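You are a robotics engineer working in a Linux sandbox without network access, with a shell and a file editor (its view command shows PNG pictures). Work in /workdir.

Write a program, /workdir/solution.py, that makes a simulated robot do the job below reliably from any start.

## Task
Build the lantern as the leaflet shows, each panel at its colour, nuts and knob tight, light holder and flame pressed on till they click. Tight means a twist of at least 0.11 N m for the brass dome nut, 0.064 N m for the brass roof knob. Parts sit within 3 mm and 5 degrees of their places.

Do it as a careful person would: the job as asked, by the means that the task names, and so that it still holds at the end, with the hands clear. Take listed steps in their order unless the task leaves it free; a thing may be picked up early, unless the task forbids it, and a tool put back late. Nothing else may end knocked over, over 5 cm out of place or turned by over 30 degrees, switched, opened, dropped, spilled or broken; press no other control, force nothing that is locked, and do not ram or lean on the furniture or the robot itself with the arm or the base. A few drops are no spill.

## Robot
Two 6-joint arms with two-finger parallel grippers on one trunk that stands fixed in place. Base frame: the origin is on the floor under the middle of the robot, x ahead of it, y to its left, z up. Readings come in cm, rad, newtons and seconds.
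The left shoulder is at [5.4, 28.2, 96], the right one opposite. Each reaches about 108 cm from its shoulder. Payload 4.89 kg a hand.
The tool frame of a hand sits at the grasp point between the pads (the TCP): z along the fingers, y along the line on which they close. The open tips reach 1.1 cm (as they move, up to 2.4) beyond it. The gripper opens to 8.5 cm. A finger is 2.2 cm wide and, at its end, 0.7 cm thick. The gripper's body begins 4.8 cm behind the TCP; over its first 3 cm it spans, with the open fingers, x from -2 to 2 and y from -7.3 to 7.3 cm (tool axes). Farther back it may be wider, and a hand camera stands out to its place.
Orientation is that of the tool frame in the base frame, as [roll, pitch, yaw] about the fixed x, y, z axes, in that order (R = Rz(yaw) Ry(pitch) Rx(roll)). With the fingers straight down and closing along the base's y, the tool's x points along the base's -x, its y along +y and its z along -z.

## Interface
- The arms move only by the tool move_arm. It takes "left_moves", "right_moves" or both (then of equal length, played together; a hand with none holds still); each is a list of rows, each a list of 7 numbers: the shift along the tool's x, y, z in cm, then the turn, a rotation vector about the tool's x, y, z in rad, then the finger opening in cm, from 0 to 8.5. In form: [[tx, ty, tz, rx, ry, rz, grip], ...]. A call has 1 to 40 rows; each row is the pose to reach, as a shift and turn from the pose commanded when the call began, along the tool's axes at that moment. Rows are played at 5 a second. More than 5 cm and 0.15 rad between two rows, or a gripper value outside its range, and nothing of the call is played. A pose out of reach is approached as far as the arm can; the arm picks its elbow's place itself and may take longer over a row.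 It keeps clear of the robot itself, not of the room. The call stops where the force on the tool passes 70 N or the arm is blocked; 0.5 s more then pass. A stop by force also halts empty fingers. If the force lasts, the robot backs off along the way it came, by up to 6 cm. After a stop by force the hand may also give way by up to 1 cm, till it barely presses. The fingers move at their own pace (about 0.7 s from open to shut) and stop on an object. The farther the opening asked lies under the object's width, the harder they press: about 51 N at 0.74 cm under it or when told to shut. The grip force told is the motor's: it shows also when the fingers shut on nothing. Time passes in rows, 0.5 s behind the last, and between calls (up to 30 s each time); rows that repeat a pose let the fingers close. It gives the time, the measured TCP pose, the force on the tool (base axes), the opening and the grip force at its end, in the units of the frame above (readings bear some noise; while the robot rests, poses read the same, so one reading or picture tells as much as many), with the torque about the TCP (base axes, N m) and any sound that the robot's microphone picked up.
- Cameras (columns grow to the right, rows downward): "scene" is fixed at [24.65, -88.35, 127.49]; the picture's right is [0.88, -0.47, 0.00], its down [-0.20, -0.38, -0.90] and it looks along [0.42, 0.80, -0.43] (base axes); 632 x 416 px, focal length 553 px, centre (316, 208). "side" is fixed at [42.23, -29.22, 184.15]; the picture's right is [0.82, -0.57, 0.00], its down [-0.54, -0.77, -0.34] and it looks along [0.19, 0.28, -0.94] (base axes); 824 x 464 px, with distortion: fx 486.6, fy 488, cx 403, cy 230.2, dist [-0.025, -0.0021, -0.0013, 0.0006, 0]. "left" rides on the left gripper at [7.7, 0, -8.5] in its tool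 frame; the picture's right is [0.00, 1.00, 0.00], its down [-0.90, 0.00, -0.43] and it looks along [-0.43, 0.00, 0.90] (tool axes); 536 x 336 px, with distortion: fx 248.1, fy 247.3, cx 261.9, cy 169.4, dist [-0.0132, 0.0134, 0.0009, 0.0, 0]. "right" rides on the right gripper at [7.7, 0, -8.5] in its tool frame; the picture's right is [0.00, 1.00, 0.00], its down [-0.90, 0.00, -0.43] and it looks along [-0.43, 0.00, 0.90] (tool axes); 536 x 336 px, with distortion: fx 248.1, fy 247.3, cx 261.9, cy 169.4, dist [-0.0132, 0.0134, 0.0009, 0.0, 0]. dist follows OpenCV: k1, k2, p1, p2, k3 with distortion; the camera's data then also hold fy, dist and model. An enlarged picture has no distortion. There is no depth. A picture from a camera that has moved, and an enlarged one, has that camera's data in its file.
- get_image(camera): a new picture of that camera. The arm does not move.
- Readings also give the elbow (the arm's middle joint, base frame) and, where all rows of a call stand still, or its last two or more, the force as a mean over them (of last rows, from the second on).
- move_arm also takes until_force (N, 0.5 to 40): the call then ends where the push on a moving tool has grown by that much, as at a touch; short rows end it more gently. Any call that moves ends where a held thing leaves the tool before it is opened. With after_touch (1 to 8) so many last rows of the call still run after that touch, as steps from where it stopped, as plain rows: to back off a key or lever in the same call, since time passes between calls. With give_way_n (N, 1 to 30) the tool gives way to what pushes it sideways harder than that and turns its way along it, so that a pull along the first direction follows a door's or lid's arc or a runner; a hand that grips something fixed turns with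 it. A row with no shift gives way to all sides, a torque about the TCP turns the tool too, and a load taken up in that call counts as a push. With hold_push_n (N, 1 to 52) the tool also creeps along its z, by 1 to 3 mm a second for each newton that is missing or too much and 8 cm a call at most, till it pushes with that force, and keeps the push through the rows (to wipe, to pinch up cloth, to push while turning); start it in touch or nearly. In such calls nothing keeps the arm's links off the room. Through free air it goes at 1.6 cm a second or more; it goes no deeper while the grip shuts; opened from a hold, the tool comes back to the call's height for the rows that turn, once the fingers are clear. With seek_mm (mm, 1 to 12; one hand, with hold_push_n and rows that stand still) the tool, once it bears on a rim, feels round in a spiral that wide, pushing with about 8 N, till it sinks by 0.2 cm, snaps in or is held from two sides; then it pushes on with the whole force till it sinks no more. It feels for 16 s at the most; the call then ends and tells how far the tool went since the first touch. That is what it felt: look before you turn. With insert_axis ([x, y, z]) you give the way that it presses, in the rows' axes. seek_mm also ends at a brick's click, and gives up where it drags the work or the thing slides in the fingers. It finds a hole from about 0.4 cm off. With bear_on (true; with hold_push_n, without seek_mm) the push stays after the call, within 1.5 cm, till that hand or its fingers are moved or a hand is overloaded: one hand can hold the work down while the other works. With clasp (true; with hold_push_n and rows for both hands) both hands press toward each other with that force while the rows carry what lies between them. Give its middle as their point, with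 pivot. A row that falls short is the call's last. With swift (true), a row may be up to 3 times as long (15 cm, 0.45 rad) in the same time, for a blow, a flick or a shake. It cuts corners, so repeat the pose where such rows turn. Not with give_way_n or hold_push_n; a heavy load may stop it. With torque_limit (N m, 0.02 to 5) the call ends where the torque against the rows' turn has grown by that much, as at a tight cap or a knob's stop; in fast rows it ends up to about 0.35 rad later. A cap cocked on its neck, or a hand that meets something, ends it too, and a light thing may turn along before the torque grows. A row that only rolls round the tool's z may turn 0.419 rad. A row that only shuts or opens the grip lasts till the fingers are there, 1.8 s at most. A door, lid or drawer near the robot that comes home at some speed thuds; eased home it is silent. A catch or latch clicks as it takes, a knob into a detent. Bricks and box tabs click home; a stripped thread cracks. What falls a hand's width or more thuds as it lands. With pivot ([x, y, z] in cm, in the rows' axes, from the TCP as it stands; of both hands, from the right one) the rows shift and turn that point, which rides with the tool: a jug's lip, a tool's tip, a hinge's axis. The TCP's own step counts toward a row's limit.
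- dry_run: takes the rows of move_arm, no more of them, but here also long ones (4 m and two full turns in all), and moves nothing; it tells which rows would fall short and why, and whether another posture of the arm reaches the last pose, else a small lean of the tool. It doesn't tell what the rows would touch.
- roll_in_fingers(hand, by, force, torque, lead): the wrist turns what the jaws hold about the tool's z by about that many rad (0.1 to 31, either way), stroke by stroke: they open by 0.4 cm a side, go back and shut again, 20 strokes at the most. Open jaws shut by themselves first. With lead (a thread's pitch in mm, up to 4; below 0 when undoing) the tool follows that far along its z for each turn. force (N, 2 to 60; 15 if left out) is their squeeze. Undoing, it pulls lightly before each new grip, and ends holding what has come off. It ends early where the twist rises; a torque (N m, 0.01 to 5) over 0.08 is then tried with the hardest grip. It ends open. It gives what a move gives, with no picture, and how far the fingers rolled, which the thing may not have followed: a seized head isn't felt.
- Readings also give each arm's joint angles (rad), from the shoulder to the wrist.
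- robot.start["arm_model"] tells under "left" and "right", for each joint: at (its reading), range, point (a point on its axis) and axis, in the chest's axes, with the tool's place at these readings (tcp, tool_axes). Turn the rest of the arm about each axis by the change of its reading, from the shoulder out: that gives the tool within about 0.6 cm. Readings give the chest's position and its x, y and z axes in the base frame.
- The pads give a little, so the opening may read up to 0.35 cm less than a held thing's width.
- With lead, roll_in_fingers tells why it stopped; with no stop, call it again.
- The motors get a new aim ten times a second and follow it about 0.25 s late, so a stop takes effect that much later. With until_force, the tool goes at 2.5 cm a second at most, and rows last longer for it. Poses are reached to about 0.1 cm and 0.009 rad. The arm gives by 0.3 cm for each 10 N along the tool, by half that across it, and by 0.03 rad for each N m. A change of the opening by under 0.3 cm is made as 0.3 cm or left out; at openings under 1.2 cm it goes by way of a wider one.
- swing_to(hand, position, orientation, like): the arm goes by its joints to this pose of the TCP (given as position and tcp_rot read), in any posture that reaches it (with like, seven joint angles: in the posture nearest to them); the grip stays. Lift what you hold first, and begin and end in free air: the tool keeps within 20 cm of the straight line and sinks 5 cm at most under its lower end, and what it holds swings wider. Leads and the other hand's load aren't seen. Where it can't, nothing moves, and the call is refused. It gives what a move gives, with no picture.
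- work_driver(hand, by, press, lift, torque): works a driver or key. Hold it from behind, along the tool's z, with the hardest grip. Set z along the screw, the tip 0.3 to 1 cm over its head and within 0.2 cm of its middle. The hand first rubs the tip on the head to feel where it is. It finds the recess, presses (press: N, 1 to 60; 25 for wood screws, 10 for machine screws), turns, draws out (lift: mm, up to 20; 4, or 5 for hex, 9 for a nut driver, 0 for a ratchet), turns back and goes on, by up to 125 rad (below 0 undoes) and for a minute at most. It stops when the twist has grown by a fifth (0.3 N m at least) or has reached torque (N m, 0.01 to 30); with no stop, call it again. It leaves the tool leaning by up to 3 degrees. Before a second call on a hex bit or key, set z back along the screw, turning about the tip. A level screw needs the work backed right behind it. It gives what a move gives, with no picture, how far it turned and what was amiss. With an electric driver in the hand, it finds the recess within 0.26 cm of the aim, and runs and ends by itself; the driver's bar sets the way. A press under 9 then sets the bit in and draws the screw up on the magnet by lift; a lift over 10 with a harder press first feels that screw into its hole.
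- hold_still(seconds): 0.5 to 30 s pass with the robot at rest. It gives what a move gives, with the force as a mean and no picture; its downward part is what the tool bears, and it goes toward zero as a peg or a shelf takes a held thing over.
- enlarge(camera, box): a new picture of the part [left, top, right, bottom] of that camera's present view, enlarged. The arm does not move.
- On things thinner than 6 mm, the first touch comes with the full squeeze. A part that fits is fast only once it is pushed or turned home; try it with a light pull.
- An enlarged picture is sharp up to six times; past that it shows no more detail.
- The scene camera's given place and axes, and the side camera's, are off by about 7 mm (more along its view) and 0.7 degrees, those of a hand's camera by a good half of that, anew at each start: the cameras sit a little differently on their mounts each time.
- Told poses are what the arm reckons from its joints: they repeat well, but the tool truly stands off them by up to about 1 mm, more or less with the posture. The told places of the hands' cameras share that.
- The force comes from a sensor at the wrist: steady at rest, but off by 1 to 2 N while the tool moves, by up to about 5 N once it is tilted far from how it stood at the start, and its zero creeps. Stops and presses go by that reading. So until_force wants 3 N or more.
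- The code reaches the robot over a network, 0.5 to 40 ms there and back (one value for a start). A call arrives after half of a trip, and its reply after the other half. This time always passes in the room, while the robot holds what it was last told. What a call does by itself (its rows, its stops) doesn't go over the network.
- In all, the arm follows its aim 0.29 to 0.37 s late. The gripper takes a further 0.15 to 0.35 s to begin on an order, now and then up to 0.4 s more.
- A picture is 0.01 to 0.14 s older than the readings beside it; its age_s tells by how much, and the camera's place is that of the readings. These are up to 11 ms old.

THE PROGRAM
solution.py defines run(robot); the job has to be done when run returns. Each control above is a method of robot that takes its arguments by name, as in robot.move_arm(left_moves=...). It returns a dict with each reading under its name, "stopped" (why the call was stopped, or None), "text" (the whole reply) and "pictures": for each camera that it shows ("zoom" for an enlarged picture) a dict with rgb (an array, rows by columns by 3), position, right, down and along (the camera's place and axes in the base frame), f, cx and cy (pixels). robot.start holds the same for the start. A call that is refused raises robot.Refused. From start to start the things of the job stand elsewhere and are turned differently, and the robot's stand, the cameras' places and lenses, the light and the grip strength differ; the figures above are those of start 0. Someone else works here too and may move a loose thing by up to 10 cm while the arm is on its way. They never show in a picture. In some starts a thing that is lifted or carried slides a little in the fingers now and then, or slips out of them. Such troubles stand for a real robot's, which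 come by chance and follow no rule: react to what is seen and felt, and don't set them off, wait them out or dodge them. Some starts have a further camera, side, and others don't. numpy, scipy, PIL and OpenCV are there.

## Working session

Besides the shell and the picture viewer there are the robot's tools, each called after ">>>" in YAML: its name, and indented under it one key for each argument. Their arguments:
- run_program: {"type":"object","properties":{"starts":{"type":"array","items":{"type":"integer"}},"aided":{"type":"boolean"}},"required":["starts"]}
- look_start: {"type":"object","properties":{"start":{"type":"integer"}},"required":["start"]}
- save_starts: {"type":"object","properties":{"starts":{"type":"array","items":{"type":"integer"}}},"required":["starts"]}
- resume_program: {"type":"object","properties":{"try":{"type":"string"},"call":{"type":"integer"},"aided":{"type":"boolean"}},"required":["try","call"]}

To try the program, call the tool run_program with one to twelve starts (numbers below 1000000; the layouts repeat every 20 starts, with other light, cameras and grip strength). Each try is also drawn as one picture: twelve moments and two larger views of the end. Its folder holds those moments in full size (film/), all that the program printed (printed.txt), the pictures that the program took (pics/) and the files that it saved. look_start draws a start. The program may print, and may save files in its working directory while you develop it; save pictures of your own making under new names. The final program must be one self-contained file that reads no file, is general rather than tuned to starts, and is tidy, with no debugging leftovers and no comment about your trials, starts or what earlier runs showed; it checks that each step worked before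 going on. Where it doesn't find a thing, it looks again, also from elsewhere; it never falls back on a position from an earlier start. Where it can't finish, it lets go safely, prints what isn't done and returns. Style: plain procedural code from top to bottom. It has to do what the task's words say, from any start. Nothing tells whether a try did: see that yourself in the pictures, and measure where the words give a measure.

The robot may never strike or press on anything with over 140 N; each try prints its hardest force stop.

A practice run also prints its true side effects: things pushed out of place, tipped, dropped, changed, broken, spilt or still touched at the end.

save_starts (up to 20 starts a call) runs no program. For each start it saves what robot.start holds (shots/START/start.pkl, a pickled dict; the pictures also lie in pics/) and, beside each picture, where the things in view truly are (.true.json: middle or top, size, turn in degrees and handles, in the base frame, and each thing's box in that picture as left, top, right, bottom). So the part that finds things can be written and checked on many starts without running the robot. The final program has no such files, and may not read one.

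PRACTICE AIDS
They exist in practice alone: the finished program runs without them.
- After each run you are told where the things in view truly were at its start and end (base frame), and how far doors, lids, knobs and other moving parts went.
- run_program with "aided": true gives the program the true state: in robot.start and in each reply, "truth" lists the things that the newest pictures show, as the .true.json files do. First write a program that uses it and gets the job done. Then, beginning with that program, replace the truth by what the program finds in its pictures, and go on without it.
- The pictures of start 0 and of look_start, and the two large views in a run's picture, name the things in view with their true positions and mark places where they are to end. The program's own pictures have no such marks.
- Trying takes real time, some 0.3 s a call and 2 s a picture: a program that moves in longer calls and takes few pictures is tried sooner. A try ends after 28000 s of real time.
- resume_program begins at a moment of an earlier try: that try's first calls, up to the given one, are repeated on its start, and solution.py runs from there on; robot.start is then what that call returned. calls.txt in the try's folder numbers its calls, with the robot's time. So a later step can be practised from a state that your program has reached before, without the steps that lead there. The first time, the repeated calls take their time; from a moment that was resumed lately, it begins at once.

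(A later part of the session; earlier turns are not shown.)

```bash
cd /workdir && cat src/handle.py
```

```text
# ---------------------------------------------------------------- getting about

BODY = [box((-5.4, 0), 3.0, (-11.7, -8.0)), box((0, 9.5), 1.7, (-11.3, -8.0)), box(3.8, 3.8, (-16.0, -10.0)),
        box(5.0, 5.0, (-30.0, -16.0))]  # the hand behind its knuckles, in tool axes
JOINT_RADIUS = 5.5
TABLE_SIDE = 60.0                       # the table's half-width
LOW = 5.0                               # a load this high over the trays clears all but the tall parts
OUTWARD = {'left': vec(0, 1, 0), 'right': vec(0, -1, 0)}


def hand_boxes(width):
    """Corners of boxes, in tool axes, that cover the hand at this opening; the two pads come first."""
    y, tip = width / 2, tip_reach(width)
    finger = box(1.15, (y, y + 0.9), (tip - 3.9, tip)), box(1.8, (y, y + 3.0), (-4.8, tip - 3.6))
    return np.array([piece * (1, side, 1) for piece in finger for side in (1, -1)] + [box(2.0, 6.5 + 0.1 * width, (-10.0, -4.8))] + BODY)


def filled(pieces):
    """Points all through the boxes round these pieces."""
    grids = [np.meshgrid(*[np.linspace(low, high, int((high - low) / 1.3) + 2) for low, high in zip(piece.min(0), piece.max(0))])
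             for piece in pieces]
    return np.concatenate([np.stack(grid, -1).reshape(-1, 3) for grid in grids])


def obstacles():
    """Points on the leaflet, the lantern and the tall loose parts."""
    leaflet = [S['leaflet'] + (z / 2, y, z) for y in range(-22, 23, 2) for z in range(0, 28, 2)]
    return np.concatenate([leaflet, apply(S['base'], filled(RIM + RODS + S['built'])), *S['things'].values()])


def box_gap(boxes, points):
    gaps = np.maximum(0, np.maximum(boxes.min(1)[:, None] - points, points - boxes.max(1)[:, None]))
    return float(np.sqrt((gaps ** 2).sum(2).min()))


def hand_gap(G, width, points):
    """How far a hand with its tool at G stays from these points."""
    return box_gap(hand_boxes(width), apply(inv(G), points))


def clearance(hand, G, width, points):
    """How far hand and wrist stay from these points, from what stands beside the table and, the pads apart, from its top."""
    joints = posture(hand, G)[3]
    beside = np.maximum(TABLE_SIDE - np.abs(joints[:, 1] - S['leaflet'][1]), joints[:, 2] - TABLE - 14).min()
    wrist = min(np.linalg.norm(points - joints[:, None], axis=2).min(), joints[:, 2].min() - TRAY - 2.5, beside) - JOINT_RADIUS
    return min(hand_gap(G, width, points), wrist, apply(G, hand_boxes(width)[2:])[..., 2].min() - TRAY)


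def within_reach(hand, T):
    """T with the fingers tipped away from the shoulder as far as it takes to get there."""
    axis = np.cross(level(bearing(T[:3, 3] - S['shoulder', hand])), UP)
    tipped = [shifted(T, np.r_[0, 0, 0, a * axis]) for a in np.arange(0, 0.9, 0.05)]
    return next((M for M in tipped if posture(hand, M)[0] > 0.6), tipped[-1])


def skyline():
    return TABLE + max(piece[:, 2].max() for piece in RODS + S['built'])


def safe_height(hand, T):
    """The TCP height at which the hand, turned like T, and its load pass over everything."""
    lowest_point = (np.r_[hand_boxes(0.0), hand_boxes(8.5)] @ T[2, :3]).min() - 1.3
    if S['held', hand]:
        kind, H = S['held', hand]
        lowest_point = min(lowest_point, lowest(kind, T @ H) - T[2, 3] - 3.0)
    return skyline() - lowest_point


def above(hand, T, height=0.0):
    """A pose over T in which the hand and its load clear everything."""
    M = T
    for _ in range(2):
        height = max(T[2, 3], height, safe_height(hand, M))
        M = within_reach(hand, at_height(T, height))
    return M


def keep_low(hand, T):
    """Takes a load toward T close over the table, where it has not far to fall, while the way is clear. True if it gets there."""
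    (kind, H), start, tall, base = S['held', hand], S['aim', hand], obstacles(), S['base'][:3, 3]
    if lowest(kind, start @ H) > TRAY + LOW + 1.5:
        return False
    direct = norm((T[:3, 3] - base)[:2]) > 9 and lowest(kind, T @ H) < TRAY + LOW + 1.5
    stop = T[:3, 3] if direct else base + (-3, np.copysign(16.5, start[1, 3] - base[1]), 0)
    legs = [raised(G, TRAY + LOW - lowest(kind, G @ H)) for G in (start, frame(stop, start[:3, :3]), frame(stop, T[:3, :3]))]
    way = []
    for A, B in zip([legs[0]] + legs, legs):
        poses = between(hand, A, B, 1.5, 0.14)
        clear = [reachable(hand, G) and lowest(kind, G @ H) > TRAY + LOW - 2 and clearance(hand, G, opening(hand), tall) > 1.5
                 and box_gap(corners_of(kind)[None], apply(inv(G @ H), tall)) > 2.0 for G in poses]
        way += poses[:(clear + [False]).index(False)][-1:]
        if not all(clear):
            direct = False
            break
    if way:
        go(hand, *way)
    return direct


def travel(hand, T, grip=None, alone=True):
    """Up, across and down to T. Unless the hands are to meet, the other one gets out of the way first."""
    if alone:
        park(OTHER[hand])
    if not (S['held', hand] and keep_low(hand, T)):
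        start = S['aim', hand]
        height = max(safe_height(hand, M) for M in [start] + between(hand, start, T, 200, 0.3))
        if start[2, 3] < height - 0.2:
            go(hand, above(hand, start, height))
        go(hand, above(hand, T, height), grip=grip)
    if norm(S['aim', hand] - T) > 0.01:
        go(hand, T)


def park(hand):
    """Takes a hand to its own side; with a load it stays over the table."""
    place = S['leaflet'] - (14, 0, 0) + 34 * OUTWARD[hand] if S['held', hand] else vec(50, 0, 0) + 49 * OUTWARD[hand]
    home = within_reach(hand, at_height(down(place), 108))
    if norm(S['aim', hand] - home) > 0.5:
        travel(hand, home, alone=False)


def lower(hand, distance, limit=4.0, step=0.3, way=-UP):
    """Goes straight down, or along way, until something is felt. Returns how much of the distance is left."""
    goal = S['aim', hand][:3, 3] + distance * way
    for _ in range(int(np.ceil(distance / step / 40))):
        start = S['aim', hand]
        left = (goal - start[:3, 3]) @ way
        shifts = np.linspace(0, left, int(abs(left) / step) + 2)[1:41]
        if play(hand, [frame(d * way) @ start for d in shifts], until_force=limit)['stopped']:
            break
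    return float((goal - tcp(hand)[:3, 3]) @ way)


def settle(hand, T, tolerance=0.04):
    """Works off what the hand, or the foot of its load, is left beside where the pose T would have it, and a wide load's turn."""
    kind, H = S['held', hand] or (None, np.eye(4))
    for n in range(7):
        now, aim = tcp(hand), S['aim', hand]
        askew = kind and n < 3 and size_of(kind) * np.abs(rotvec(T[:3, :3] @ now[:3, :3].T) * (0.4, 0.4, 1)).max() > 0.06
        miss = (T - now if askew else (T - now) @ H)[:3, 3] * (1, 1, 0)
        if askew:
            S['aim', hand] = frame(aim[:3, 3], now[:3, :3])
        elif norm(miss) < tolerance:
            break
        there = frame(aim[:3, 3] + miss, (T if askew else aim)[:3, :3])
        play(hand, [raised(there, 0.2), there])


def ease(hand):
    """Lifts the hand until it no longer presses."""
    for _ in range(4):
        if force(hand)[2] > 2.5:
            play(hand, [raised(S['aim', hand], 0.03 * force(hand)[2])] * 2)
    S['aim', hand] = frame(tcp(hand)[:3, 3], S['aim', hand][:3, :3])


def set_fingers(hand, width):
    S['grip', hand] = min(8.5, width)
    play(hand, [S['aim', hand]] * 3)


def let_go(hand, spare=1.2):
    if S['held', hand]:
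        part_with(hand)
    set_fingers(hand, opening(hand) + spare)


# ---------------------------------------------------------------- looking for things

# Expected errors of a pose, and how far the edges are sought in each round when it is only roughly known.
FIRM, LOOSE, ASKEW = (0.3, 0.3, 0.15, 0.01, 0.01, 0.03), (0.6, 0.6, 0.5, 0.06, 0.06, 0.25), (0.6, 0.6, 0.6, 0.3, 0.3, 0.3)
COARSE = (0.8, 0.6, 0.4, 0.25, 0.15, 0.08, 0.05)
LOOK_ALIKES = ('flame', 'nut', 'knob')
# Where the hands look from: x and y from where the base stood, and the height.
LOOKOUTS = {'right': [(-8, -27, 104), (-17, -36, 106), (2, -32, 100), (-14, -6, 106), (-14, 20, 104), (-10, -52, 106)],
            'left': [(-13, 32, 110), (-20, 22, 110), (-4, 34, 104), (-18, 44, 108), (-12, 6, 106)]}
SPACES = {'right': [(-14, -30, 106), (-10, -48, 106), (-14, 4, 106)], 'left': [(-12, 6, 106), (-16, 20, 108)]}


def lookout(hand, place):
    return within_reach(hand, down(S['leaflet'] * (1, 1, 0) - (14.5, 0, 0) + place))


def lookouts(kind):
    """Hands and tool poses from which to survey the table, beginning where this part is laid out."""
    if 'leaflet' not in S:
        return [('right', down(p)) for p in ((62, -14, 110), (72, -20, 104), (58, -30, 112), (62, 0, 108))]
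    hands = ('left', 'right') if kind in ('post', *SIDES) else ('right', 'left')
    return [(hand, lookout(hand, place)) for hand in hands for place in LOOKOUTS[hand]]


def hand_for(p):
    """The hand that is to look closely at this place: the right one, unless the left gets there more easily."""
    slack = {hand: posture(hand, down(p + 8 * UP))[0] for hand in OTHER}
    return 'right' if slack['right'] > min(2.0, slack['left']) else 'left'


def alike(kind):
    return LOOK_ALIKES if kind in LOOK_ALIKES else (kind,)


def is_loose(kind, T):
    """False for parts of the lantern, drawings on the leaflet, places out of reach, and where nothing would bear a part."""
    if 'leaflet' not in S:
        return True
    p, high = middle(kind, T), lowest(kind, T) - TABLE
    if np.abs(apply(inv(S['base']), p)[:2]).max() < 7:
        borne = high > 1.3 or size_of(kind) > 5
    else:
        borne = -0.8 < high < 3.4 and abs(p[1] - S['leaflet'][1]) < TABLE_SIDE - 2
    on_leaflet = p[0] > S['leaflet'][0] + (3.5 if S['attempt'] else -1.0) and abs(p[1] - S['leaflet'][1]) < 22
    built = any(norm(p - middle(other, S['base'] @ P)) < 1.8 for other, P in S['done'] if other in alike(kind))
    return borne and not (on_leaflet or built) and posture(hand_for(p), down(p))[0] > -12


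def take_stock(view, kinds):
    """Notes where tall parts stand, as the hands have to keep clear of them."""
    for kind in kinds:
        found = [T for score, T in detect(view, kind, STANDING[kind], on_level(view, view['centre'], GROUND), 24)
                 if score > 0.45 and is_loose(kind, T) and (kind != 'roof' or score > 0.55 and gleam(T, [view]) > 0.55)]
        for n, T in enumerate(found[:4 if kind == 'post' else 1]):
            S['things'][kind, n] = apply(T, filled([corners_of(kind)]))


def strike_off(kind, T):
    """Forgets where a part stood that is about to be taken; the pin of a post and the slot of a panel remain."""
    for (other, n), points in list(S['things'].items()):
        if other == kind and (kind != 'post' or norm(points.mean(0) - middle(kind, T)) < 2.5):
            del S['things'][kind, n]
            if kind == 'post':
                S['things']['pin', n] = vec(*points.mean(0)[:2], TRAY) + box(0.4, 0.4, (0, 2))
            elif kind in SIDES:
                S['things']['slot', kind] = points[points[:, 2] < TRAY + 1.6]


def survey(hand, T):
    """A wide view from this pose."""
    travel(hand, T, grip=None if S['held', hand] else 8.5)
    view = look(hand)
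    S.setdefault(('grey', hand), table_grey([view]))
    if hand == 'right' and ('roof', 0) in S['things']:
        take_stock(view, ['roof'])
    return view


def likely(view, kind, centre, radius, least):
    """The few poses round centre in which the view seems most to show the part. After trouble it may lie anyhow, also on the lantern."""
    fallen = (S['attempt'] > 0 or least < 0.4) and 'leaflet' in S
    rests = [T for group in (STANDING, LYING, FALLEN, ON_EDGE, PROPPED)[:5 if fallen else 2] for T in group.get(kind, [])]
    areas = [(vec(*centre[:2], GROUND), radius, 3)]
    if fallen and norm((S['base'][:3, 3] - centre)[:2]) < radius + 5:
        areas += [(apply(S['base'], z * UP), 4, 1) for z in (BASE_FLOOR, 4.2, FRAME_TOP)]
    found = []
    for place, reach, count in areas:
        hits = [(score - 0.1 * norm((middle(kind, T) - centre)[:2]) / radius, T)
                for score, T in detect(view, kind, rests, place, reach) if score > least and is_loose(kind, T)]
        found += sorted(hits, key=lambda hit: -hit[0])[:count]
    return [T for _, T in sorted(found, key=lambda hit: -hit[0])]


def spot(kind, least):
    """Yields likely poses of a loose part: first near where it was last, then wherever a hand's camera can see."""
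    if S['last'] is not None:
        last, p = S['last'], middle(kind, S['last'])
        hand = hand_for(p)
        if lowest(kind, last) < TRAY + 2.5:
            yield raised(last, (GROUND - lowest(kind, last)) * (norm((p - S['base'][:3, 3])[:2]) > 9))
        for yaw in (0.0, 1.6, -1.6):
            T = above(hand, down(p, bearing(p - S['shoulder', hand]) + yaw), skyline() + 9)
            yield from likely(survey(hand, T), kind, p, 13, least)
        yield last
    for hand, T in lookouts(kind):
        view = survey(hand, T)
        yield from likely(view, kind, on_level(view, view['centre'], GROUND), 26, least)


def rests_near(kind, floor, half, views):
    """Fits the part, in each way that it can rest, within half of a point of the floor. Gives how well each suits, and its pose."""
    small, found = kind in LOOK_ALIKES, []
    ways = [(FALLEN, LOOSE)] if small else [(rests, ASKEW) for rests in (STANDING, FALLEN, ON_EDGE, PROPPED)]
    for rests, spread in [(STANDING, LOOSE), (LYING, ASKEW)] + ways:
        for _, T in match(views, kind, rests[kind], floor, half)[:1 + (small or rests is PROPPED)] if kind in rests else ():
            share, T = measure(kind, T, views, spread, COARSE)
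            usual = (0.04 if small else 0.1) * (rests is STANDING and spread is LOOSE)
            found.append(((share + agreement(kind, T, views) + usual) * (share > 0.25), T))
    return found


def identify(kind, guess, half, views):
    """The rest of the part, within half of the guess, that suits these views best. Returns how sure that is, and the pose."""
    z = lowest(kind, guess)
    quality, T = max([(0.0, guess)] + rests_near(kind, vec(*middle(kind, guess)[:2], z), half, views), key=lambda f: f[0])
    p = middle(kind, T)
    if any(rival > quality and norm((middle(other, P) - p)[:2]) < 1.25
           for other in alike(kind) if other != kind for rival, P in rests_near(other, vec(*p[:2], z), 1.2, views)):
        return 0.0, T
    if kind == 'post':
        T = turned_over(kind, T) if T[2, 2] < 0 else T
        T = measure(kind, by_notches(T, views), views, LOOSE)[1] if T[2, 2] > 0.85 else T
    if kind == 'roof' and T[2, 2] > 0.9 and gleam(T, views) < 0.3:
        quality -= 0.5
    if kind == 'nut' and T[2, 2] > 0.9 and shows_bore(T, views):
        T = measure(kind, turned_over(kind, T), views, LOOSE)[1]
    if norm(T[:3, 2] - UP) * min(size_of(kind), 7) < (0.5 if kind in SIDES or kind in LOOK_ALIKES else 0.25):
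        T = frame(middle(kind, T) - middle(kind, flatten(T))) @ flatten(T)
    return quality, by_strip(kind, T, views) if kind in SIDES and T[2, 2] < 0.97 else T
< truncated lines 309-624 >
...(options, key=lambda option: option[0]):
        hand = hand_with_room([frame(d * way) @ G for d in (0, 0.8, 1.6)], 0.0, tall)
        if hand:
            S['failed'].append(G)
            travel(hand, raised(G, 3.0), grip=0.0)
            if lower(hand, 3.4, 3.0, 0.25) < 1.2:
                go(hand, raised(S['aim', hand], 0.1))
                lower(hand, 2.8, way=way)
            return True
    return False


def reach_for(hand, kind, T, G, gap, views):
    """Brings the open fingers close to the grip G, and measures the part once more. Returns its pose and the grip as they now are."""
    back = step_back(kind, T, G, gap)
    travel(hand, above(hand, back @ G), grip=gap)
    go(hand, back @ G, wary=S['attempt'] > 0)
    sight = [look(hand, apply(G, (0, 0, 2)), min(size_of(kind), 5) + 1)]
    share, now = measure(kind, T, sight, FIRM)
    if share < 0.25 or norm(now[:3, 3] - T[:3, 3]) > 0.5:
        raise Trouble('the %s is no longer where it was seen' % kind)
    shift = frame(middle(kind, measure(kind, now, views + sight * 2, FIRM, (0.2, 0.15, 0.08, 0.05))[1]) - middle(kind, T))
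    settle(hand, back @ shift @ G, 0.06)
    return shift @ T, shift @ G


def come_down(hand, kind, T, G, gap):
    """Takes the open fingers to the grip G. If that is close over the top, their tips feel for it."""
    out, height = way_out(G), apply(G, np.concatenate(hand_boxes(gap)[:2]))[:, 2].min() - lowest(kind, T)
    deeper = 0.45 if height < 0.15 and kind != 'frame' else 0.0
    short = lower(hand, (S['aim', hand] - G)[:3, 3] @ out + deeper, 3.0, 0.2 if deeper else 0.35, -out)
    if short > deeper + max(0.0, -height) + min(0.15 + 0.15 * len(S['failed']), 0.7):
        raise Trouble('something is in the way of the fingers at the %s' % kind)
    if deeper or short > 0.15:
        go(hand, raised(S['aim', hand], 0.1))


def take(kind, T, views, goals):
    """Grips a part that was just measured, with whichever hand suits, and lifts it a little. One that lies badly is moved first."""
    strike_off(kind, T)
    S['last'] = T
    choice, fallen = choose_grip(kind, T, views, goals), kind in SIDES and abs(T[2, 0]) > 0.85
    shift = (choice is None or (len(S['failed']) + 1) % (3 if fallen else 4) == 0) and not (kind in ('post', *SIDES) and T[2, 2] > 0.97)
    if shift and (fallen and drag(kind, T, views) or nudge(kind, T)) or choice is None:
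        raise Trouble('the %s lies where no hand can take it' % kind)
    hand, T, G, width, gap = choice
    S['failed'].append(G)
    S['around'] = [(look(views[0]['camera']), middle(kind, T), (kind, T))] if kind in SIDE_GRIPS else []
    T, G = reach_for(hand, kind, T, G, gap, views)
    if is_scoop(kind, width):
        close_on(hand, kind, *scoop(hand, kind, T, G), 0.3)
    else:
        come_down(hand, kind, T, G, gap)
        close_on(hand, kind, *(straddle(hand, kind, T) if width == PANEL_WIDTH else (T, G)), width)
    if lower(hand, 3.0, 4.0 if kind in LOOK_ALIKES else 25.0, 0.5, UP) > 1.5:
        let_go(hand)
        raise Trouble('the %s is stuck' % kind)
    S['failed'].pop()


def check_hold(hand, least=0.3):
    """Measures how the load sits in the fingers now; it may have slid down or tipped in them. Of a panel, only the edge would show."""
    kind, H = S['held', hand]
    if opening(hand) < S['width', hand] - 0.25 or is_slack(hand, kind):
        raise Trouble('the %s slipped out of the fingers' % part_with(hand))
    if kind in SIDES:
        return H
    view = look(hand, middle(kind, tcp(hand) @ H), size_of(kind) + 1.0, past_load=False)
    pivot = frame((0, 0, 1.5), rot([0, np.arctan2(-tcp(hand)[2, 0], -tcp(hand)[2, 2]), 0]))      # its z is the way that things slide

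    def refit(slide, tip, spread, reaches, bonus):
        def sits(x):
            return pivot @ shifted(frame(slide * UP, rot([0, tip, 0])), x) @ inv(pivot) @ H

        x, share = fit(MODELS[kind], lambda x, view: inv(eye(view)) @ view['tool'] @ sits(x), spread, [view], reaches)
        return share + bonus, share, sits(x * (1, 0, 1, 1, 1, 1))      # the pads keep it centred

    slides = np.arange(0, min(3.0, size_of(kind)), 0.7)
    tries = [refit(0, 0, (0.005, 0.15, 0.04, 0.005, 0.012, 0.02), COARSE[3:], 0.12)]
    if tries[0][1] < 0.75:
        tries += [refit(slide, 0, (0.005, 0.15, 0.5, 0.005, 0.012, 0.02), COARSE[1:], 0) for slide in slides]
    if kind in ('post', *LOOK_ALIKES) and max(share for _, share, _ in tries) < 0.4:
        tries += [refit(slide, tip, (0.05, 0.15, 0.5, 0.005, 0.15, 0.02), COARSE[1:], -0.1) for slide in slides[::2] for tip in (0, 0.15, -0.15)]
    _, share, now = max(tries, key=lambda t: t[0])
    if share < least:
        raise Trouble('the %s does not sit in the fingers as it should' % kind)
    S['held', hand] = kind, now if share > 0.3 else H
    return S['held', hand][1]


def bring(hand, T, least=0.3):
    """Lowers the load to 2.5 over the pose T, looking how it sits. Returns the tool pose that would put it at T."""
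    go(hand, raised(T @ inv(check_hold(hand, least)), 2.5))
    G = T @ inv(check_hold(hand, least))
    go(hand, raised(G, 2.5))
    return G


def ways_to_set_down(kind, H):
    """Costs and orientations of the tool that stand the load up, or else lay it down with its head to the robot."""
    angle = np.arctan2(H[0, 2], -H[2, 2])
    upright, flat = (np.clip(a, -MOST_LEAN, MOST_LEAN) for a in (-angle, np.copysign(QUARTER, angle) - angle))
    leans = [(0.0, -angle)] * int(abs(angle) < MOST_LEAN or kind == 'post') + [(4.0, flat), (7.0, flat / 2)]
    if kind in SIDE_GRIPS and MOST_LEAN < abs(angle) < MOST_LEAN + SIDE_GRIPS[kind][2] + 0.12:
        leans.append((0.3, upright))
    if abs(H[1, 2]) > 0.9:              # held by its ends
        leans = [(4.0, 0.0)]
    turns = [(cost, down((0, 0, 0), yaw, lean)) for cost, lean in leans for yaw in np.arange(-np.pi, np.pi, np.pi / 10)]
    return [(cost + (G @ H)[0, 2] * (cost > 1) + 0.1 * abs(bearing(-G[:3, 0])), G) for cost, G in turns]


def open_spaces(hand):
    """Yields wide views, with a point to begin at and the part that is gone from them: first the one from over where the load lay."""
    if S['around']:
        yield S['around'].pop()
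    for place in SPACES[hand]:
        yield survey(hand, lookout(hand, place)), lookout(hand, place)[:3, 3], None


def free_place(hand):
    """A pose in which the load rests on a bare piece of top, back from the table's edge, that the right hand can get at."""
    (kind, H), tall, best = S['held', hand], obstacles(), (np.inf, None)
    ways = ways_to_set_down(kind, H)
    for view, point, gone in open_spaces(hand):
        centre = vec(*point[:2], TRAY)
        distance = room(view, centre, 30, gone)
        spots = ground(centre, 16, 1.0, TRAY).reshape(-1, 3)
        spots = spots[(spots[:, 0] > S['leaflet'][0] - 30.5) & (abs(spots[:, 1] - S['leaflet'][1]) < 45) & (distance(spots) > 1.0)]
        back, aside, from_lantern = *np.abs(spots - S['leaflet']).T[:2], np.linalg.norm(spots - S['base'][:3, 3], axis=1)
        awkward = 0.02 * np.linalg.norm(spots - centre, axis=1) + 0.06 * np.maximum(0, back - 23) + 0.05 * np.maximum(0, aside - 33)
        options = []
        for cost, G in ways if len(spots) else ():
            G = frame(-vec(*middle(kind, G @ H)[:2], lowest(kind, G @ H))) @ G
            load, body = apply(G @ H, filled([corners_of(kind)])), apply(G, filled(hand_boxes(opening(hand) + 1.2)))
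            if apply(G, hand_boxes(opening(hand) + 1.2)[2:])[..., 2].min() < 0:
                continue
            bare = np.min([distance(spots + (*xy, 0)) - margin for points, margin in ((load, 3.5), (body[body[:, 2] < 3.5], 0.8))
                           for xy in np.unique(np.round(points[:, :2]), axis=0)], 0)
            costs = cost + awkward + 1.5 * np.maximum(0, -bare) - 0.2 * np.minimum(bare, 2) + 0.12 * (1 + G[2, 2]) * np.maximum(0, 22 - from_lantern)
            options += [(c, frame(p) @ G, p) for c, p in zip(costs, spots)]
        for cost, G, p in sorted(options, key=lambda option: option[0]):
            if cost > best[0]:
                break
            if reachable(hand, G, raised(G, 10), spare=1.0) and reachable('right', down(p + 11 * UP), spare=2.5) and \
                    np.linalg.norm((tall - p)[:, :2], axis=1).min() > 5 and clearance(hand, raised(G, 1), opening(hand) + 1.2, tall) > 1.0:
                best = cost, G @ H
        if best[0] < 1.5 + min(cost for cost, _ in ways):
            break
    if best[1] is None:
        raise Trouble('there is no free place to put the %s' % kind)
    return best[1]


def set_down(hand):
    """Puts the load on a free place, upright if the grip allows."""
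    kind = S['held', hand][0]
    check_hold(hand, 0)
    T = free_place(hand)
    travel(hand, raised(T @ inv(S['held', hand][1]), LOW))
    bring(hand, T, 0)
    lower(hand, 5.0, 3.0, 0.25)
    let_go(hand)
    go(hand, raised(S['aim', hand] @ frame((0, 0, -5.0 if kind == 'post' else -3.5)), 0.5))


def meeting(giver, goals):
    """Where the other hand can take over a panel. Returns the panel's pose, the grip on it and tool poses to see its faces from."""
    (kind, H), taker, tall = S['held', giver], OTHER[giver], obstacles()
    giving = apply(inv(H), filled(hand_boxes(opening(giver) + 0.5)))
    grips = sorted(((cost + detour(taker, kind, inv(G), 0.3, goals) + sum(norm(G - other) < 1.0 for other in S['failed']), G)
                    for cost, G in face_grips() if (H @ G)[2, 2] > -0.6 and hand_gap(G, 2.4, giving) > 0.3), key=lambda grip: grip[0])
    swings = [np.zeros(3)] + [a * level(b) for a in (0.3, 0.6, 0.9) for b in np.arange(8) * np.pi / 4]
    places = [(0.03 * back + 0.04 * up, vec(S['leaflet'][0] - back, S['base'][1, 3] + 14.5, skyline() + up)) for back in (19, 23, 27) for up in (2, 5, 9)]
    options = []
    for cost, grip in grips[:4]:
        for swing in swings:
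            for yaw in np.arange(12) * np.pi / 6:
                P = frame(R=rot(swing)) @ down((0, 0, 0), yaw) @ inv(grip)
                gives, takes = (P @ inv(H))[:3, 2], (P @ grip)[:3, 2]
                strain = 1.5 * norm(swing) + 2 * max(0, gives[2] + 0.4) + (gives - takes) @ OUTWARD[giver] - 0.3 * gives[0]
                options += [(cost + strain + extra, frame(p - middle(kind, P)) @ P, grip) for extra, p in places]
    for _, P, grip in sorted(options, key=lambda option: option[0]):
        own, G = [P @ inv(H) @ frame((0, 0, -d)) for d in (0, 10)], P @ grip
        if not (reachable(giver, *own, spare=1.0) and reachable(taker, G, G @ frame((0, 0, -7)), spare=1.0)):
            continue
        other = apply(P, giving)
        sights = [V for V in (G @ frame((0, 0, -7), rz(a)) for a in (QUARTER, -QUARTER))
                  if V[:3, 0] @ own[0][:3, 2] > -0.5 and reachable(taker, V) and abs(posture(taker, V)[2] - posture(taker, G)[2]) < 2
                  and clearance(taker, V, 2.4, other) > 1.5]
        if sights and min(clearance(giver, M, opening(giver), tall) for M in own) > 2 and min(clearance(taker, M, 2.4, tall) for M in [G] + sights) > 2:
            return P, grip, sights
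    raise Trouble('the hands cannot meet to pass the %s panel' % kind)


def rock_off(hand):
    """Frees jaws that hold a panel by its edges while the other hand has it. They open no wider, so they are drawn off, rocking."""
    start, squeeze, tips = S['aim', hand], S['grip', hand], frame(tip_reach(8.5) * UP)
    set_fingers(hand, 8.5)
    try:
        for _ in range(2):
            play(hand, [S['aim', hand] @ tips @ frame(-0.04 * k * UP, rot([0, 0.15 * np.sin(k * np.pi / 4), 0])) @ inv(tips) for k in range(1, 41)])
            if opening(hand) < WEDGED:
                break
    finally:
        if opening(hand) > WEDGED:
            S['held', OTHER[hand]] = None
            go(hand, start, grip=squeeze)
            raise Trouble('the panel stays wedged in the %s hand' % hand)


def hand_over(giver, goals, anyway=True):
    """Shows a panel to the other hand, which takes it over unless it may as well stay where it is."""
    kind, H, taker = S['held', giver][0], check_hold(giver), OTHER[giver]
    T, grip, sights = meeting(giver, goals)
    near = T @ grip @ frame((0, 0, -7))
    aside = frame(22 * OUTWARD[taker]) @ near
    S['failed'].append(grip)
    travel(giver, T @ inv(H))
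    travel(taker, aside, grip=2.4, alone=False)
    T, views = tcp(giver) @ check_hold(giver), []
    try:
        go(taker, near)
        for V in sights + [near]:
            go(taker, V)
            views.append(look(taker, middle(kind, T), 7.5))
            views[-1]['fingers'] += [apply(inv(eye(views[-1])) @ tcp(giver), piece) for piece in finger_shapes(opening(giver))]
        pads = frame(apply(tcp(giver), (0, 0, 1.5)), tcp(giver)[:3, :3])
        for tips in ((0,), (0.2, -0.2, 0.4, -0.4)):
            guesses = [raised(pads @ frame(R=rot([0, tip, 0])) @ inv(pads) @ T, -slide) for tip in tips for slide in (0, 1, 2, 3)]
            share, P = max((measure(kind, guess, views, ASKEW, COARSE) for guess in guesses), key=lambda m: m[0])
            if share > 0.6:
                break
        if share < 0.35:
            raise Trouble('the %s panel is not in the %s hand as it should be' % (kind, giver))
        righted = by_strip(kind, P, views)
        S['held', giver] = kind, inv(tcp(giver)) @ righted
        if righted is not P or is_ready(giver, *S['held', giver], goals) and not anyway:
            S['failed'].pop()
            return
        if hand_gap(P @ grip, 2.4, apply(tcp(giver), filled(hand_boxes(opening(giver))))) < 0.1:
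            raise Trouble('the %s panel has slid in the fingers' % kind)
        go(taker, P @ grip @ frame((0, 0, -5.5)))
        if lower(taker, 5.5, way=(P @ grip)[:3, 2]) > 1.0:
            raise Trouble('something is in the way of the fingers at the %s panel' % kind)
        close_on(taker, kind, P, P @ grip, 0.3)
        S['failed'].pop()
        if S['width', giver] > 7:
            rock_off(giver)
        let_go(giver, 2.0)
    finally:
        if S['held', taker]:
            go(giver, S['aim', giver] @ frame((0, 0, -10)))
            park(giver)
        else:
            set_fingers(taker, 2.4)
            go(taker, near, aside)


def carrier():
    return next((hand for hand in OTHER if S['held', hand]), None)


def fetch(kind, goals):
    """Gets a part into a hand so that it can be brought to one of the goals. After trouble it is looked at, or now and then gripped anew."""
    anew = carrier() and (S['attempt'] % 3 == 0 or kind in SIDES)
    for _ in range(6):
        if not carrier():
            T, views = locate(kind)
            take(kind, T, views, goals)
            anew = kind in SIDES and T[2, 2] < 0.97
        hand = carrier()
        if is_ready(hand, *S['held', hand], goals) and not anew:
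            return
        if kind in SIDES:
            hand_over(hand, goals, S['attempt'] % 3 == 0)
        else:
            set_down(hand)
        anew = False
    raise Trouble('the %s does not come to sit right in the hand' % kind)
```

```bash
cd /workdir && sed -n 309,625p src/handle.py
```

```text
def examine(kind, guess, half):
    """Measures a part, which is within half of the guess, from close by. Returns how sure that is, its pose and the views."""
    p = middle(kind, guess)
    hand, views = hand_for(p), []
    for yaw in (QUARTER, 0.0):
        travel(hand, above(hand, down(p, yaw)), grip=None if S['held', hand] else 8.5)
        views.append(look(hand, p, size_of(kind) + half))
    return *identify(kind, guess, half, views), views


def locate(kind):
    """Finds a loose part. Returns its pose and close views of it."""
    for least, enough in ((0.45, 0.9), (0.32, 0.75)):
        tried, best = [], (enough, None, None)
        for guess in spot(kind, least):
            if all(norm(middle(kind, guess) - p) > 1.0 for p in tried):
                tried.append(middle(kind, guess))
                quality, T, views = examine(kind, guess, max(2.2, 0.6 * size_of(kind)))
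                quality -= 0.1 * sum(norm(G[:3, 3] - middle(kind, T)) < size_of(kind) + 3 for G in S['failed'][1:])
                if quality > best[0] and is_loose(kind, T):
                    best = quality, T, views
                if best[0] > 1.1:
                    break
        if best[1] is not None:
            return best[1:]
    raise Trouble('the %s is not to be found' % kind)


def calibrate(hand, kind, floor=None):
    """Finds how the hand's camera really sits, from views all round of one part, which may stand at a known height. Returns its pose."""
    for guess in spot(kind, 0.4):
        target = middle(kind, guess)
        ahead = bearing(target - S['shoulder', hand])
        views = []
        for yaw, lean in ((1.5, 0), (1.2, 0.4), (0, 0.45), (-1.2, 0.4), (-1.5, 0), (0, 0)):
            T = down(target, ahead + yaw, lean)
            T[:3, 3] -= T[:3, 2] * (safe_height(hand, T) + 0.5 - target[2]) / np.cos(lean)
            travel(hand, within_reach(hand, T))
            views.append(look(hand, target, size_of(kind) + 0.5))
        matches = match(views[-1:], kind, STANDING[kind], vec(*target[:2], guess[2, 3]), 2.0)
        start = at_height(matches[0][1] if matches else guess, floor or GROUND)
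        x, share = fit(MODELS[kind], lambda x, view: inv(view['told'] @ shifted(np.eye(4), x)) @ shifted(start, np.r_[x[6:9], 0, 0, x[9]]),
                       [0.4] * 3 + [0.01] * 3 + [1.0, 1.0, 0.002 if floor else 0.4, 0.15], views, (1.4, 1.2, 1.0, 0.8, 0.6, 0.4, 0.25, 0.15, 0.1, 0.06))
        if share > 0.5:
            S['fix', hand] = shifted(np.eye(4), x)
            return shifted(start, np.r_[x[6:9], 0, 0, x[9]])
    raise Trouble('the %s is not to be found' % kind)


# ---------------------------------------------------------------- choosing a grip

# Where a standing part is gripped: its width there, and the height of the fingertips over its foot.
GRIPS = {'holder': (4.5, 0.3), 'light': (3.8, 1.0), 'flame': (1.28, 0.3), 'post': (2.2, 7.8), 'frame': (3.81, -0.2),
         'nut': (1.75, 0.3), 'roof': (2.36, 2.9), 'knob': (2.2, 0.6)}
# A part on its side: its width, how far from its foot it is gripped, and the tilt from which it rights itself when stood up.
SIDE_GRIPS = {'flame': (1.28, 0.8, 0.2), 'nut': (1.75, 1.1, 0.25), 'knob': (2.2, 1.7, 0.05), 'light': (3.8, 1.4, 0.5),
              'post': (2.2, 9.5, 0.0), 'roof': (7.38, 0.9, 0.7)}
# A panel by its faces: the lean of the fingers in its plane, and how far aside and how high their tips are.
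FACE_GRIPS = [(0, 0, 7.9), (0.3, -1.2, 8.0), (0.6, -2.3, 8.1), (0, 1.8, 9.0), (0, 0, 9.8), (1.05, 2.0, 5.5), (0.9, 2.0, 5.5), (1.2, 2.0, 5.5),
              (QUARTER, 2.0, 5.0), (2.1, 2.0, 4.5), (2.6, 1.5, 3.6), (np.pi, 0, 4.0), (np.pi, 0, 2.2), (0.6, 1.5, 8.0)]
BESIDE_PANEL = np.concatenate([filled([box(1.1, (3.9, 6.1), (0, POST_HEIGHT)), box(0.3, (4.7, 5.3), (0, ROD_TOP - BASE_FLOOR))]) * (1, side, 1)
                               for side in (1, -1)])                    # its posts and their rods, in a panel's frame
MOST_LEAN = 1.05                        # beyond this the hand's body would touch the table
PANEL_WIDTH = 8.6                       # a little more than the jaws open by themselves
PUSH = 18
WEDGED = 8.57                           # open jaws that read more than this still have a panel between them


def tips_at(p, yaw, lean, width):
    """The tool pose that puts the middle of the fingertips at p."""
    return down(p, yaw, lean) @ frame((0, 0, -tip_reach(width)))


def face_grips():
    """Costs and tool poses, in a panel's frame, of the grips on its faces."""
    return [(0.08 * n, tips_at((0, -side * y, z), camera * side * QUARTER, camera * lean, 0.3))
            for n, (lean, y, z) in enumerate(FACE_GRIPS) for side in ((1, -1) if y else (1,)) for camera in (1, -1)]


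def lies_flat(kind, T):
    return abs(T[2, 0]) > 0.998 and lowest(kind, T) < TRAY + 0.5


def aslant(tip, way, tilt, width):
    """The two tool poses that put one fingertip at tip, and the other ahead of it along way and raised by the tilt."""
    R = rot(tilt * np.cross(way, UP))
    return [frame(tip + R @ (width / 2 * way), R) @ tips_at((0, 0, 0), bearing(way) + a, 0, width) for a in (QUARTER, -QUARTER)]


def edge_grips(kind, T):
    """Costs and tool poses that put one fingertip on the top beside a flat panel, and the other just over it."""
    grips = []
    for side, along in ((side, along) for side in (1, -1) for along in (0, -3, 3)):
        near, across = apply(T, (0, -side * PANEL_WIDTH / 2, PANEL_HEIGHT / 2 + along)), level(bearing(side * T[:3, 1]))
        tip = vec(*near[:2], lowest(kind, T)) - 0.5 * across
        grips += [(0.25 * abs(along) + near[2] - tip[2], G) for G in aslant(tip, across, 0.095 + max(0, side * T[2, 1]), 8.5)]
    return grips


def rubbing(G):
    """Tool poses that rub the lower fingertip along the top against a flat panel, and lay the other one down beyond it."""
    side, rows = np.sign(G[2, 1]), np.arange(40)
    across, tip = level(bearing(side * G[:3, 1])), frame(apply(G, (0, -4.25 * side, tip_reach(8.5))))
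    return [shifted(tip, np.r_[d * across, a * np.cross(UP, across)]) @ inv(tip) @ G
            for d, a in zip(np.interp(rows, (7, 17, 39), (0.62, 1.05, 1.3)), np.interp(rows, (0, 5, 18, 39), (0, -0.025, -0.025, 0.115)))]


def scoop_grips(T):
    """Costs, tool poses and widths of the grips that put one fingertip under a raised edge of a panel, and the other over it."""
    normal, halves, grips = T[:3, 0] * np.sign(T[2, 0]), (0, PANEL_WIDTH / 2, PANEL_HEIGHT / 2), []
    for axis, side, along in ((axis, side, along) for axis in (1, 2) for side in (1, -1) for along in (0, 1, -1)):
        outward, beside = side * T[:3, axis], T[:3, 3 - axis]
        edge = apply(T, PANEL_HEIGHT / 2 * UP) + halves[axis] * outward + along * (halves[3 - axis] - 1.4) * beside - 0.15 * normal
        for skew, tilt in ((skew, tilt) for skew in (0, 0.4, -0.4) for tilt in (0.85, 0.7, 0.55, 0.4)):
            way = level(bearing(-outward) + skew)
            fingers, jaws = np.sin(tilt) * way - np.cos(tilt) * UP, np.cos(tilt) * way + np.sin(tilt) * UP
            depth = min(1.6, (edge[2] - 1.1 * abs(beside[2]) - TRAY - 0.7 * np.sin(tilt)) / np.cos(tilt))
            if depth > 0.25 and jaws @ normal > 0.35:
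                width = max(0.6, (0.4 - depth * fingers @ normal) / (jaws @ normal))
                cost = 2.6 - depth + np.arccos(jaws @ normal) + 1.5 * abs(skew)
                grips += [(cost, G, width) for G in aslant(edge - 1.1 * abs(skew) * way + depth * fingers, way, tilt, width)]
    return grips


def scooping(G):
    """The tool poses, from G on, that slide the lower fingertip under a panel's edge and swing that edge up."""
    way = level(bearing(G[:3, 2]))
    return [frame(ahead * way + up * UP) @ G for ahead, up in ((1.0, 0.1), (1.7, 4.0), (4.0, 9.0))]


def side_grips(kind, T, yaw):
    """Ways to grip a part that has fallen with its foot toward yaw: leaning over its head to stand it up, or else just to move it."""
    (width, along, slack), tilt = SIDE_GRIPS[kind], float(np.arccos(np.clip(T[2, 2], -1, 1)))
    P = frame(R=rz(yaw + np.pi) @ rot([0, tilt, 0]))
    P = frame(middle(kind, T) - middle(kind, P)) @ P
    best, p = np.clip(tilt - MOST_LEAN - slack, 0, 0.6), apply(P, along * UP)
    p[2] = max(lowest(kind, P) + 0.12, p[2] - 1.8)
    small = kind in LOOK_ALIKES and tilt < 2.8
    leans = [(lean, camera) for lean in {best, 0.0, 0.35, -0.35, 0.7, -0.6, 0.9, -0.9} for camera in (1, -1)]
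    grips = [(2 * abs(skew) + 0.2 * abs(lean - best) + 1.2 * (tilt - lean > MOST_LEAN + slack + 0.01 or camera < 0 and kind != 'post'), P,
              tips_at(p + 1.1 * abs(np.sin(lean)) * UP, yaw + skew + np.pi * (camera < 0), camera * lean, width), width)
             for lean, camera in leans for skew in (0, 0.15, -0.15) + (0.4, -0.4, 0.7, -0.7) * small]
    length, p = np.ptp(corners_of(kind)[:, 2]), vec(*middle(kind, P)[:2], p[2])
    return grips + [(2.2 + 0.3 * abs(lean), P, tips_at(p + 1.1 * abs(np.sin(lean)) * UP, yaw + camera * QUARTER, lean, length), length)
                    for lean, camera in leans if small]                 # by its ends


def ways_to_grip(kind, T):
    """The ways to close the fingers on a part at rest: (cost, the part's pose, the tool's pose, the width gripped)."""
    if kind in SIDES:
        by_faces = [(cost, T, T @ G, 0.3) for cost, G in face_grips()] if abs(T[2, 0]) < 0.92 else []
        by_edges = [(cost + 2, T, G, PANEL_WIDTH) for cost, G in edge_grips(kind, T)] if lies_flat(kind, T) else []
        return by_faces + by_edges + [(cost, T, G, width) for cost, G, width in scoop_grips(T) if abs(T[2, 0]) > 0.6]
    if T[2, 2] < 0.85 and kind in SIDE_GRIPS:
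        ends = [T, turned_over(kind, T)] if kind == 'post' and T[2, 2] < 0.15 else [T]
        return [grip for P in ends for turn in (np.arange(12) * np.pi / 6 if P[2, 2] < -0.97 else [0])
                for grip in side_grips(kind, P, bearing(-P[:3, 2]) + turn)]
    width, height = GRIPS[kind]
    if kind == 'frame':
        return [(0.0, T, T @ tips_at(5.1 * level(a) + height * UP, a + b, 0, width), width) for a in SIDES.values() for b in (QUARTER, -QUARTER)]
    yaws = SIDES.values() if kind in ('post', 'roof') else np.arange(24) * np.pi / 12
    return [(abs(lean), T, T @ tips_at((height + 0.9 * abs(lean)) * UP, a, lean, width), width) for a in yaws for lean in (0, 0.4, -0.4, 0.75, -0.75)]


def is_ready(hand, kind, H, goals):
    """Whether a part that sits in this hand at H can be brought straight to one of the goals. The left hand sets only panels."""
    if kind in SIDES:
        suits = H[2, 2] < -0.8 and apply(inv(H), tip_reach(0.3) * UP)[2] < PANEL_HEIGHT - 1.2 and hand_gap(inv(H), 1.5, BESIDE_PANEL) > 0.1
    else:
        slid = kind in LOOK_ALIKES and apply(inv(H), tip_reach(1.5) * UP)[2] > GRIPS[kind][1] + 0.6
        suits = hand == 'right' and H[2, 2] < -0.95 and not slid
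    return suits and any(reachable(hand, raised(T @ inv(H), 2.5)) for T in goals)


def detour(hand, kind, H, width, goals):
    """The cost of the handling that is still needed with a part that sits in this hand at H."""
    if is_ready(hand, kind, H, goals):
        return 0.1 * min(abs(posture(hand, T @ inv(H))[2]) for T in goals)
    if kind in SIDES:
        giving = apply(inv(H), filled(hand_boxes(width)))
        return 1.5 if hand == 'left' and all(hand_gap(G, 2.4, giving) > 0.3 for _, G in face_grips()[:2]) else 3.5
    return 1.5 + 0.3 * (hand == 'left')


def is_scoop(kind, width):
    return kind in SIDES and 0.3 < width < PANEL_WIDTH


def way_out(G):
    """The direction from which the fingers come: from above, unless they close aslant."""
    return UP if abs(G[2, 1]) < 0.05 else -G[:3, 2]


def step_back(kind, T, G, gap):
    """The shift that takes the open fingers from the grip G to just clear of the part at T."""
    out, pads = way_out(G), apply(G, np.concatenate(hand_boxes(gap)[:2]))
    return frame((0.8 + (apply(T, corners_of(kind)) @ out).max() - (pads @ out).min()) * out)


def choose_grip(kind, T, views, goals):
    """The grip that leaves most room and least work. Returns the hand, the part's pose, the tool's, the width and the opening, or None."""
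    floor, tall = lowest(kind, T), obstacles()
    rooms = [room(view, vec(*middle(kind, T)[:2], floor + 0.6), size_of(kind) + 4, (kind, T)) for view in views]
    options = [(cost + detour(hand, kind, inv(G) @ P, width, goals) + 0.05 * abs(posture(hand, G)[2]) + 0.5 * max(0, G[:3, 2] @ OUTWARD[hand])
                + sum(norm(G - other) < 1.0 for other in S['failed']), hand, P, G, width)
               for cost, P, G, width in ways_to_grip(kind, T) for hand in OTHER if G[2, 2] < 0.05 and reachable(hand, G, frame(3 * way_out(G)) @ G)]
    least, best = np.inf, None
    for cost, hand, P, G, width in sorted(options, key=lambda option: option[0]):
        for spare in (1.4, 0.7) if cost < least else ():
            gap = min(8.5, width + spare)
            lows = [G] + (rubbing(G)[-1:] if width == PANEL_WIDTH else scooping(G) if is_scoop(kind, width) else [])
            before = [step_back(kind, P, G, gap) @ G] * int(way_out(G)[2] < 1)
            free = min(clearance(hand, raised(M, d), gap, tall) for M in before + lows for d in (0, 3, 7, 11))
            tips = np.concatenate([apply(M, filled(hand_boxes(gap)[:2])) for M in lows])
            tips = tips[tips[:, 2] < floor + 1.8]
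            bare = np.mean([np.clip(distance(tips).min(), -0.7, 0.7) for distance in rooms]) if len(tips) else 0.7
            total = cost + 0.4 * (1.4 - spare) + 0.7 - bare + 1.5 * max(0, 0.8 - free) + 2.0 * (bare < 0.05 and len(S['failed']) > 0)
            if total < least and (free > 0.3 and bare > -0.25 * len(S['failed']) if width == PANEL_WIDTH else free > 0.05):
                least, best = total, (hand, P, G, width, gap)
    return best


# ---------------------------------------------------------------- taking, handing over and putting down

def is_slack(hand, kind):
    """Whether the fingers press on nothing. The tea light is held too gently to tell."""
    return kind != 'light' and S['now'][hand + '_gripper_force'] < 2.0


def close_on(hand, kind, T, G, width):
    """Shuts the fingers on the part at T. The hand is near G, and the pads draw the part in line with them."""
    set_fingers(hand, 8.2 if width == PANEL_WIDTH else width - 0.14 if kind == 'light' else 0.0)      # the tea light's shell is thin
    if abs(opening(hand) - width) > 0.27 or is_slack(hand, kind):
        raise Trouble('the fingers did not close on the %s' % kind)
    miss, H, tips = inv(tcp(hand)) @ G, inv(G) @ T, frame(tip_reach(width) * UP)
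    if abs(H[1, 2]) < 0.9:
        H = tips @ frame(R=rot(np.arcsin(H[1, 2]) * unit(np.cross((0, 1, 0), H[:3, 2])))) @ inv(tips) @ H
    S['held', hand] = kind, frame(miss[:3, 3] * (1, 0, 1), rot(rotvec(miss[:3, :3]) * (0, 1, 0))) @ H
    S['width', hand] = opening(hand)


def straddle(hand, kind, T):
    """Gets the fingers round a flat panel's edges; rubbing on the top spreads them. Returns the poses of the panel and the tool."""
    poses = rubbing(S['aim', hand])
    go(hand, poses[0], step=0.2)
    rest = force(hand)[2]
    play(hand, poses, hold_push_n=rest + PUSH)
    play(hand, [S['aim', hand]] * 6, hold_push_n=max(1.0, rest + 6))
    G = S['aim', hand] = tcp(hand)
    across = level(bearing(G[:3, 1]))
    return frame(((apply(G, tip_reach(8.5) * UP) - middle(kind, T)) @ across) * across) @ T, G


def scoop(hand, kind, T, G):
    """Pinches a raised edge of a panel and lifts it, so that it swings in line with the pads. Returns its pose and the tool's."""
    if lower(hand, (G - S['aim', hand])[:3, 3] @ G[:3, 2] + 0.5, 3.0, 0.2, G[:3, 2]) > 2.0:
        raise Trouble('something is in the way of the fingers at the %s panel' % kind)
    under, *swing = scooping(S['aim', hand])
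    go(hand, raised(S['aim', hand], 0.1), under, step=0.3)
    H = inv(tcp(hand)) @ T
    edge = min(apply(H, filled([corners_of(kind)])), key=lambda p: p[2] + 9 * (abs(p[0]) > 1.1))
    turn = np.cross(H[:3, 0] * np.sign(H[1, 0]), (0, 1, 0))
    H = frame(edge * (1, 0, 1), rot(np.arcsin(norm(turn)) * unit(turn))) @ frame(-edge) @ H
    set_fingers(hand, 0.0)
    go(hand, *swing, raised(swing[-1], max(0.0, TRAY + 1 - lowest(kind, swing[-1] @ H))), step=1.0)
    return tcp(hand) @ H, tcp(hand)


def hand_with_room(path, width, tall):
    """A hand that can follow these tool poses, coming down to the first and going up from the last, or None."""
    poses = path + [raised(G, d) for G in (path[0], path[-1]) for d in (4, 8, 12)]
    return next((hand for hand in ('right', 'left') if reachable(hand, *poses) and all(clearance(hand, G, width, tall) > 0.05 for G in poses)), None)


def drag(kind, T, views):
    """Draws a fallen panel under the fingertips to bare top, toward the open table in front of the lantern."""
    p, tall, flat = middle(kind, T), obstacles(), lies_flat(kind, T)
    body = apply(T, filled([corners_of(kind), box(0.1, 5.8, (4.5, 7.5))]))      # with room for the fingers
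    rooms = [room(view, p, 22, (kind, T)) for view in views + [look(views[0]['camera'])]]
    turns, options = bearing(S['base'][:3, 0]) + np.arange(24) * np.pi / 12, []
    for shift in (d * level(a) for a in turns for d in (2.5, 5, 7.5, 10)):
        covered = [np.mean(np.max([distance(body + t * shift) for distance in rooms], 0) < 0.5) for t in (0.3, 0.7, 1.15)]
        cramped = max(0, 10 - np.linalg.norm(tall - p - shift - 7 * UP, axis=1).min()) \
            + 2 * max(0, 1.5 - box_gap(corners_of(kind)[None], apply(inv(T), tall - shift))) + max(0, S['leaflet'][0] - 28 - p[0] - shift[0])
        far = norm(np.abs(p + shift - S['leaflet'] + (26.5, 0, 0))[:2] - (0, 13))
        cost = cramped + (15 * sum(covered) + 0.15 * far if flat else 15 * covered[2] + 0.5 * far)      # a propped one slides over the tray's rim
        for q in apply(T, [(0, y, z) for y in (-2.8, 0, 2.8) for z in (2, 6, 10)]):
            tried = sum(norm(apply(G, 2.4 * UP) - q - shift) < 2.5 for G in S['failed'])
            options.append((cost + tried + 0.3 * norm(q - p - 3 * unit(shift)) + 0.7 * (q[2] - p[2]), q + 0.15 * UP, shift))
    for _, q, shift in sorted(options, key=lambda option: option[0])[:60]:
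        for G in (tips_at(q + 1.1 * abs(np.sin(lean)) * UP, yaw, lean, 2.0) for lean in (0, 0.4, -0.4) for yaw in turns[::3]):
            hand = hand_with_room([frame(t * shift) @ G for t in (0, 0.5, 1)], 2.0, tall)
            if hand:
                S['failed'].append(frame(shift) @ G)
                travel(hand, raised(G, 3.0), grip=2.0)
                push = max(1.0, 5 + force(hand)[2])
                if lower(hand, 3.8, 3.0, 0.25) < 1.6:
                    play(hand, [frame(t * shift) @ S['aim', hand] for t in np.linspace(-0.3, 1, 30).clip(0)], hold_push_n=push)
                    S['last'] = frame(shift) @ T
                return True
    return False


def nudge(kind, T):
    """Pushes a part that the fingers cannot get round aside with their tips, rather to where there is more room."""
    p, tall, options = middle(kind, T), obstacles(), []
    turns = bearing(S['base'][:3, 0]) + np.arange(24) * np.pi / 12
    for way in map(level, turns[::2]):
        behind = vec(*p[:2], lowest(kind, T) + 0.15) + (((apply(T, corners_of(kind)) - p) @ way).min() - 1.5) * way
        space = box_gap(corners_of(kind)[None], apply(inv(T), tall - 2.5 * way))
        cost = sum(norm(apply(G, 2.4 * UP) - behind) < 1.5 for G in S['failed']) - min(space, 4) - 3 * way[0] * (p[0] < S['leaflet'][0] - 25)
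        options += [(cost + abs(lean), tips_at(behind + 1.1 * abs(np.sin(lean)) * UP, yaw, lean, 0), way)
                    for yaw in turns for lean in (0, 0.4, -0.4, 0.8, -0.8)]
    for _, G, way in sorted(options, key=lambda option: option[0]):
        hand = hand_with_room([frame(d * way) @ G for d in (0, 0.8, 1.6)], 0.0, tall)
```

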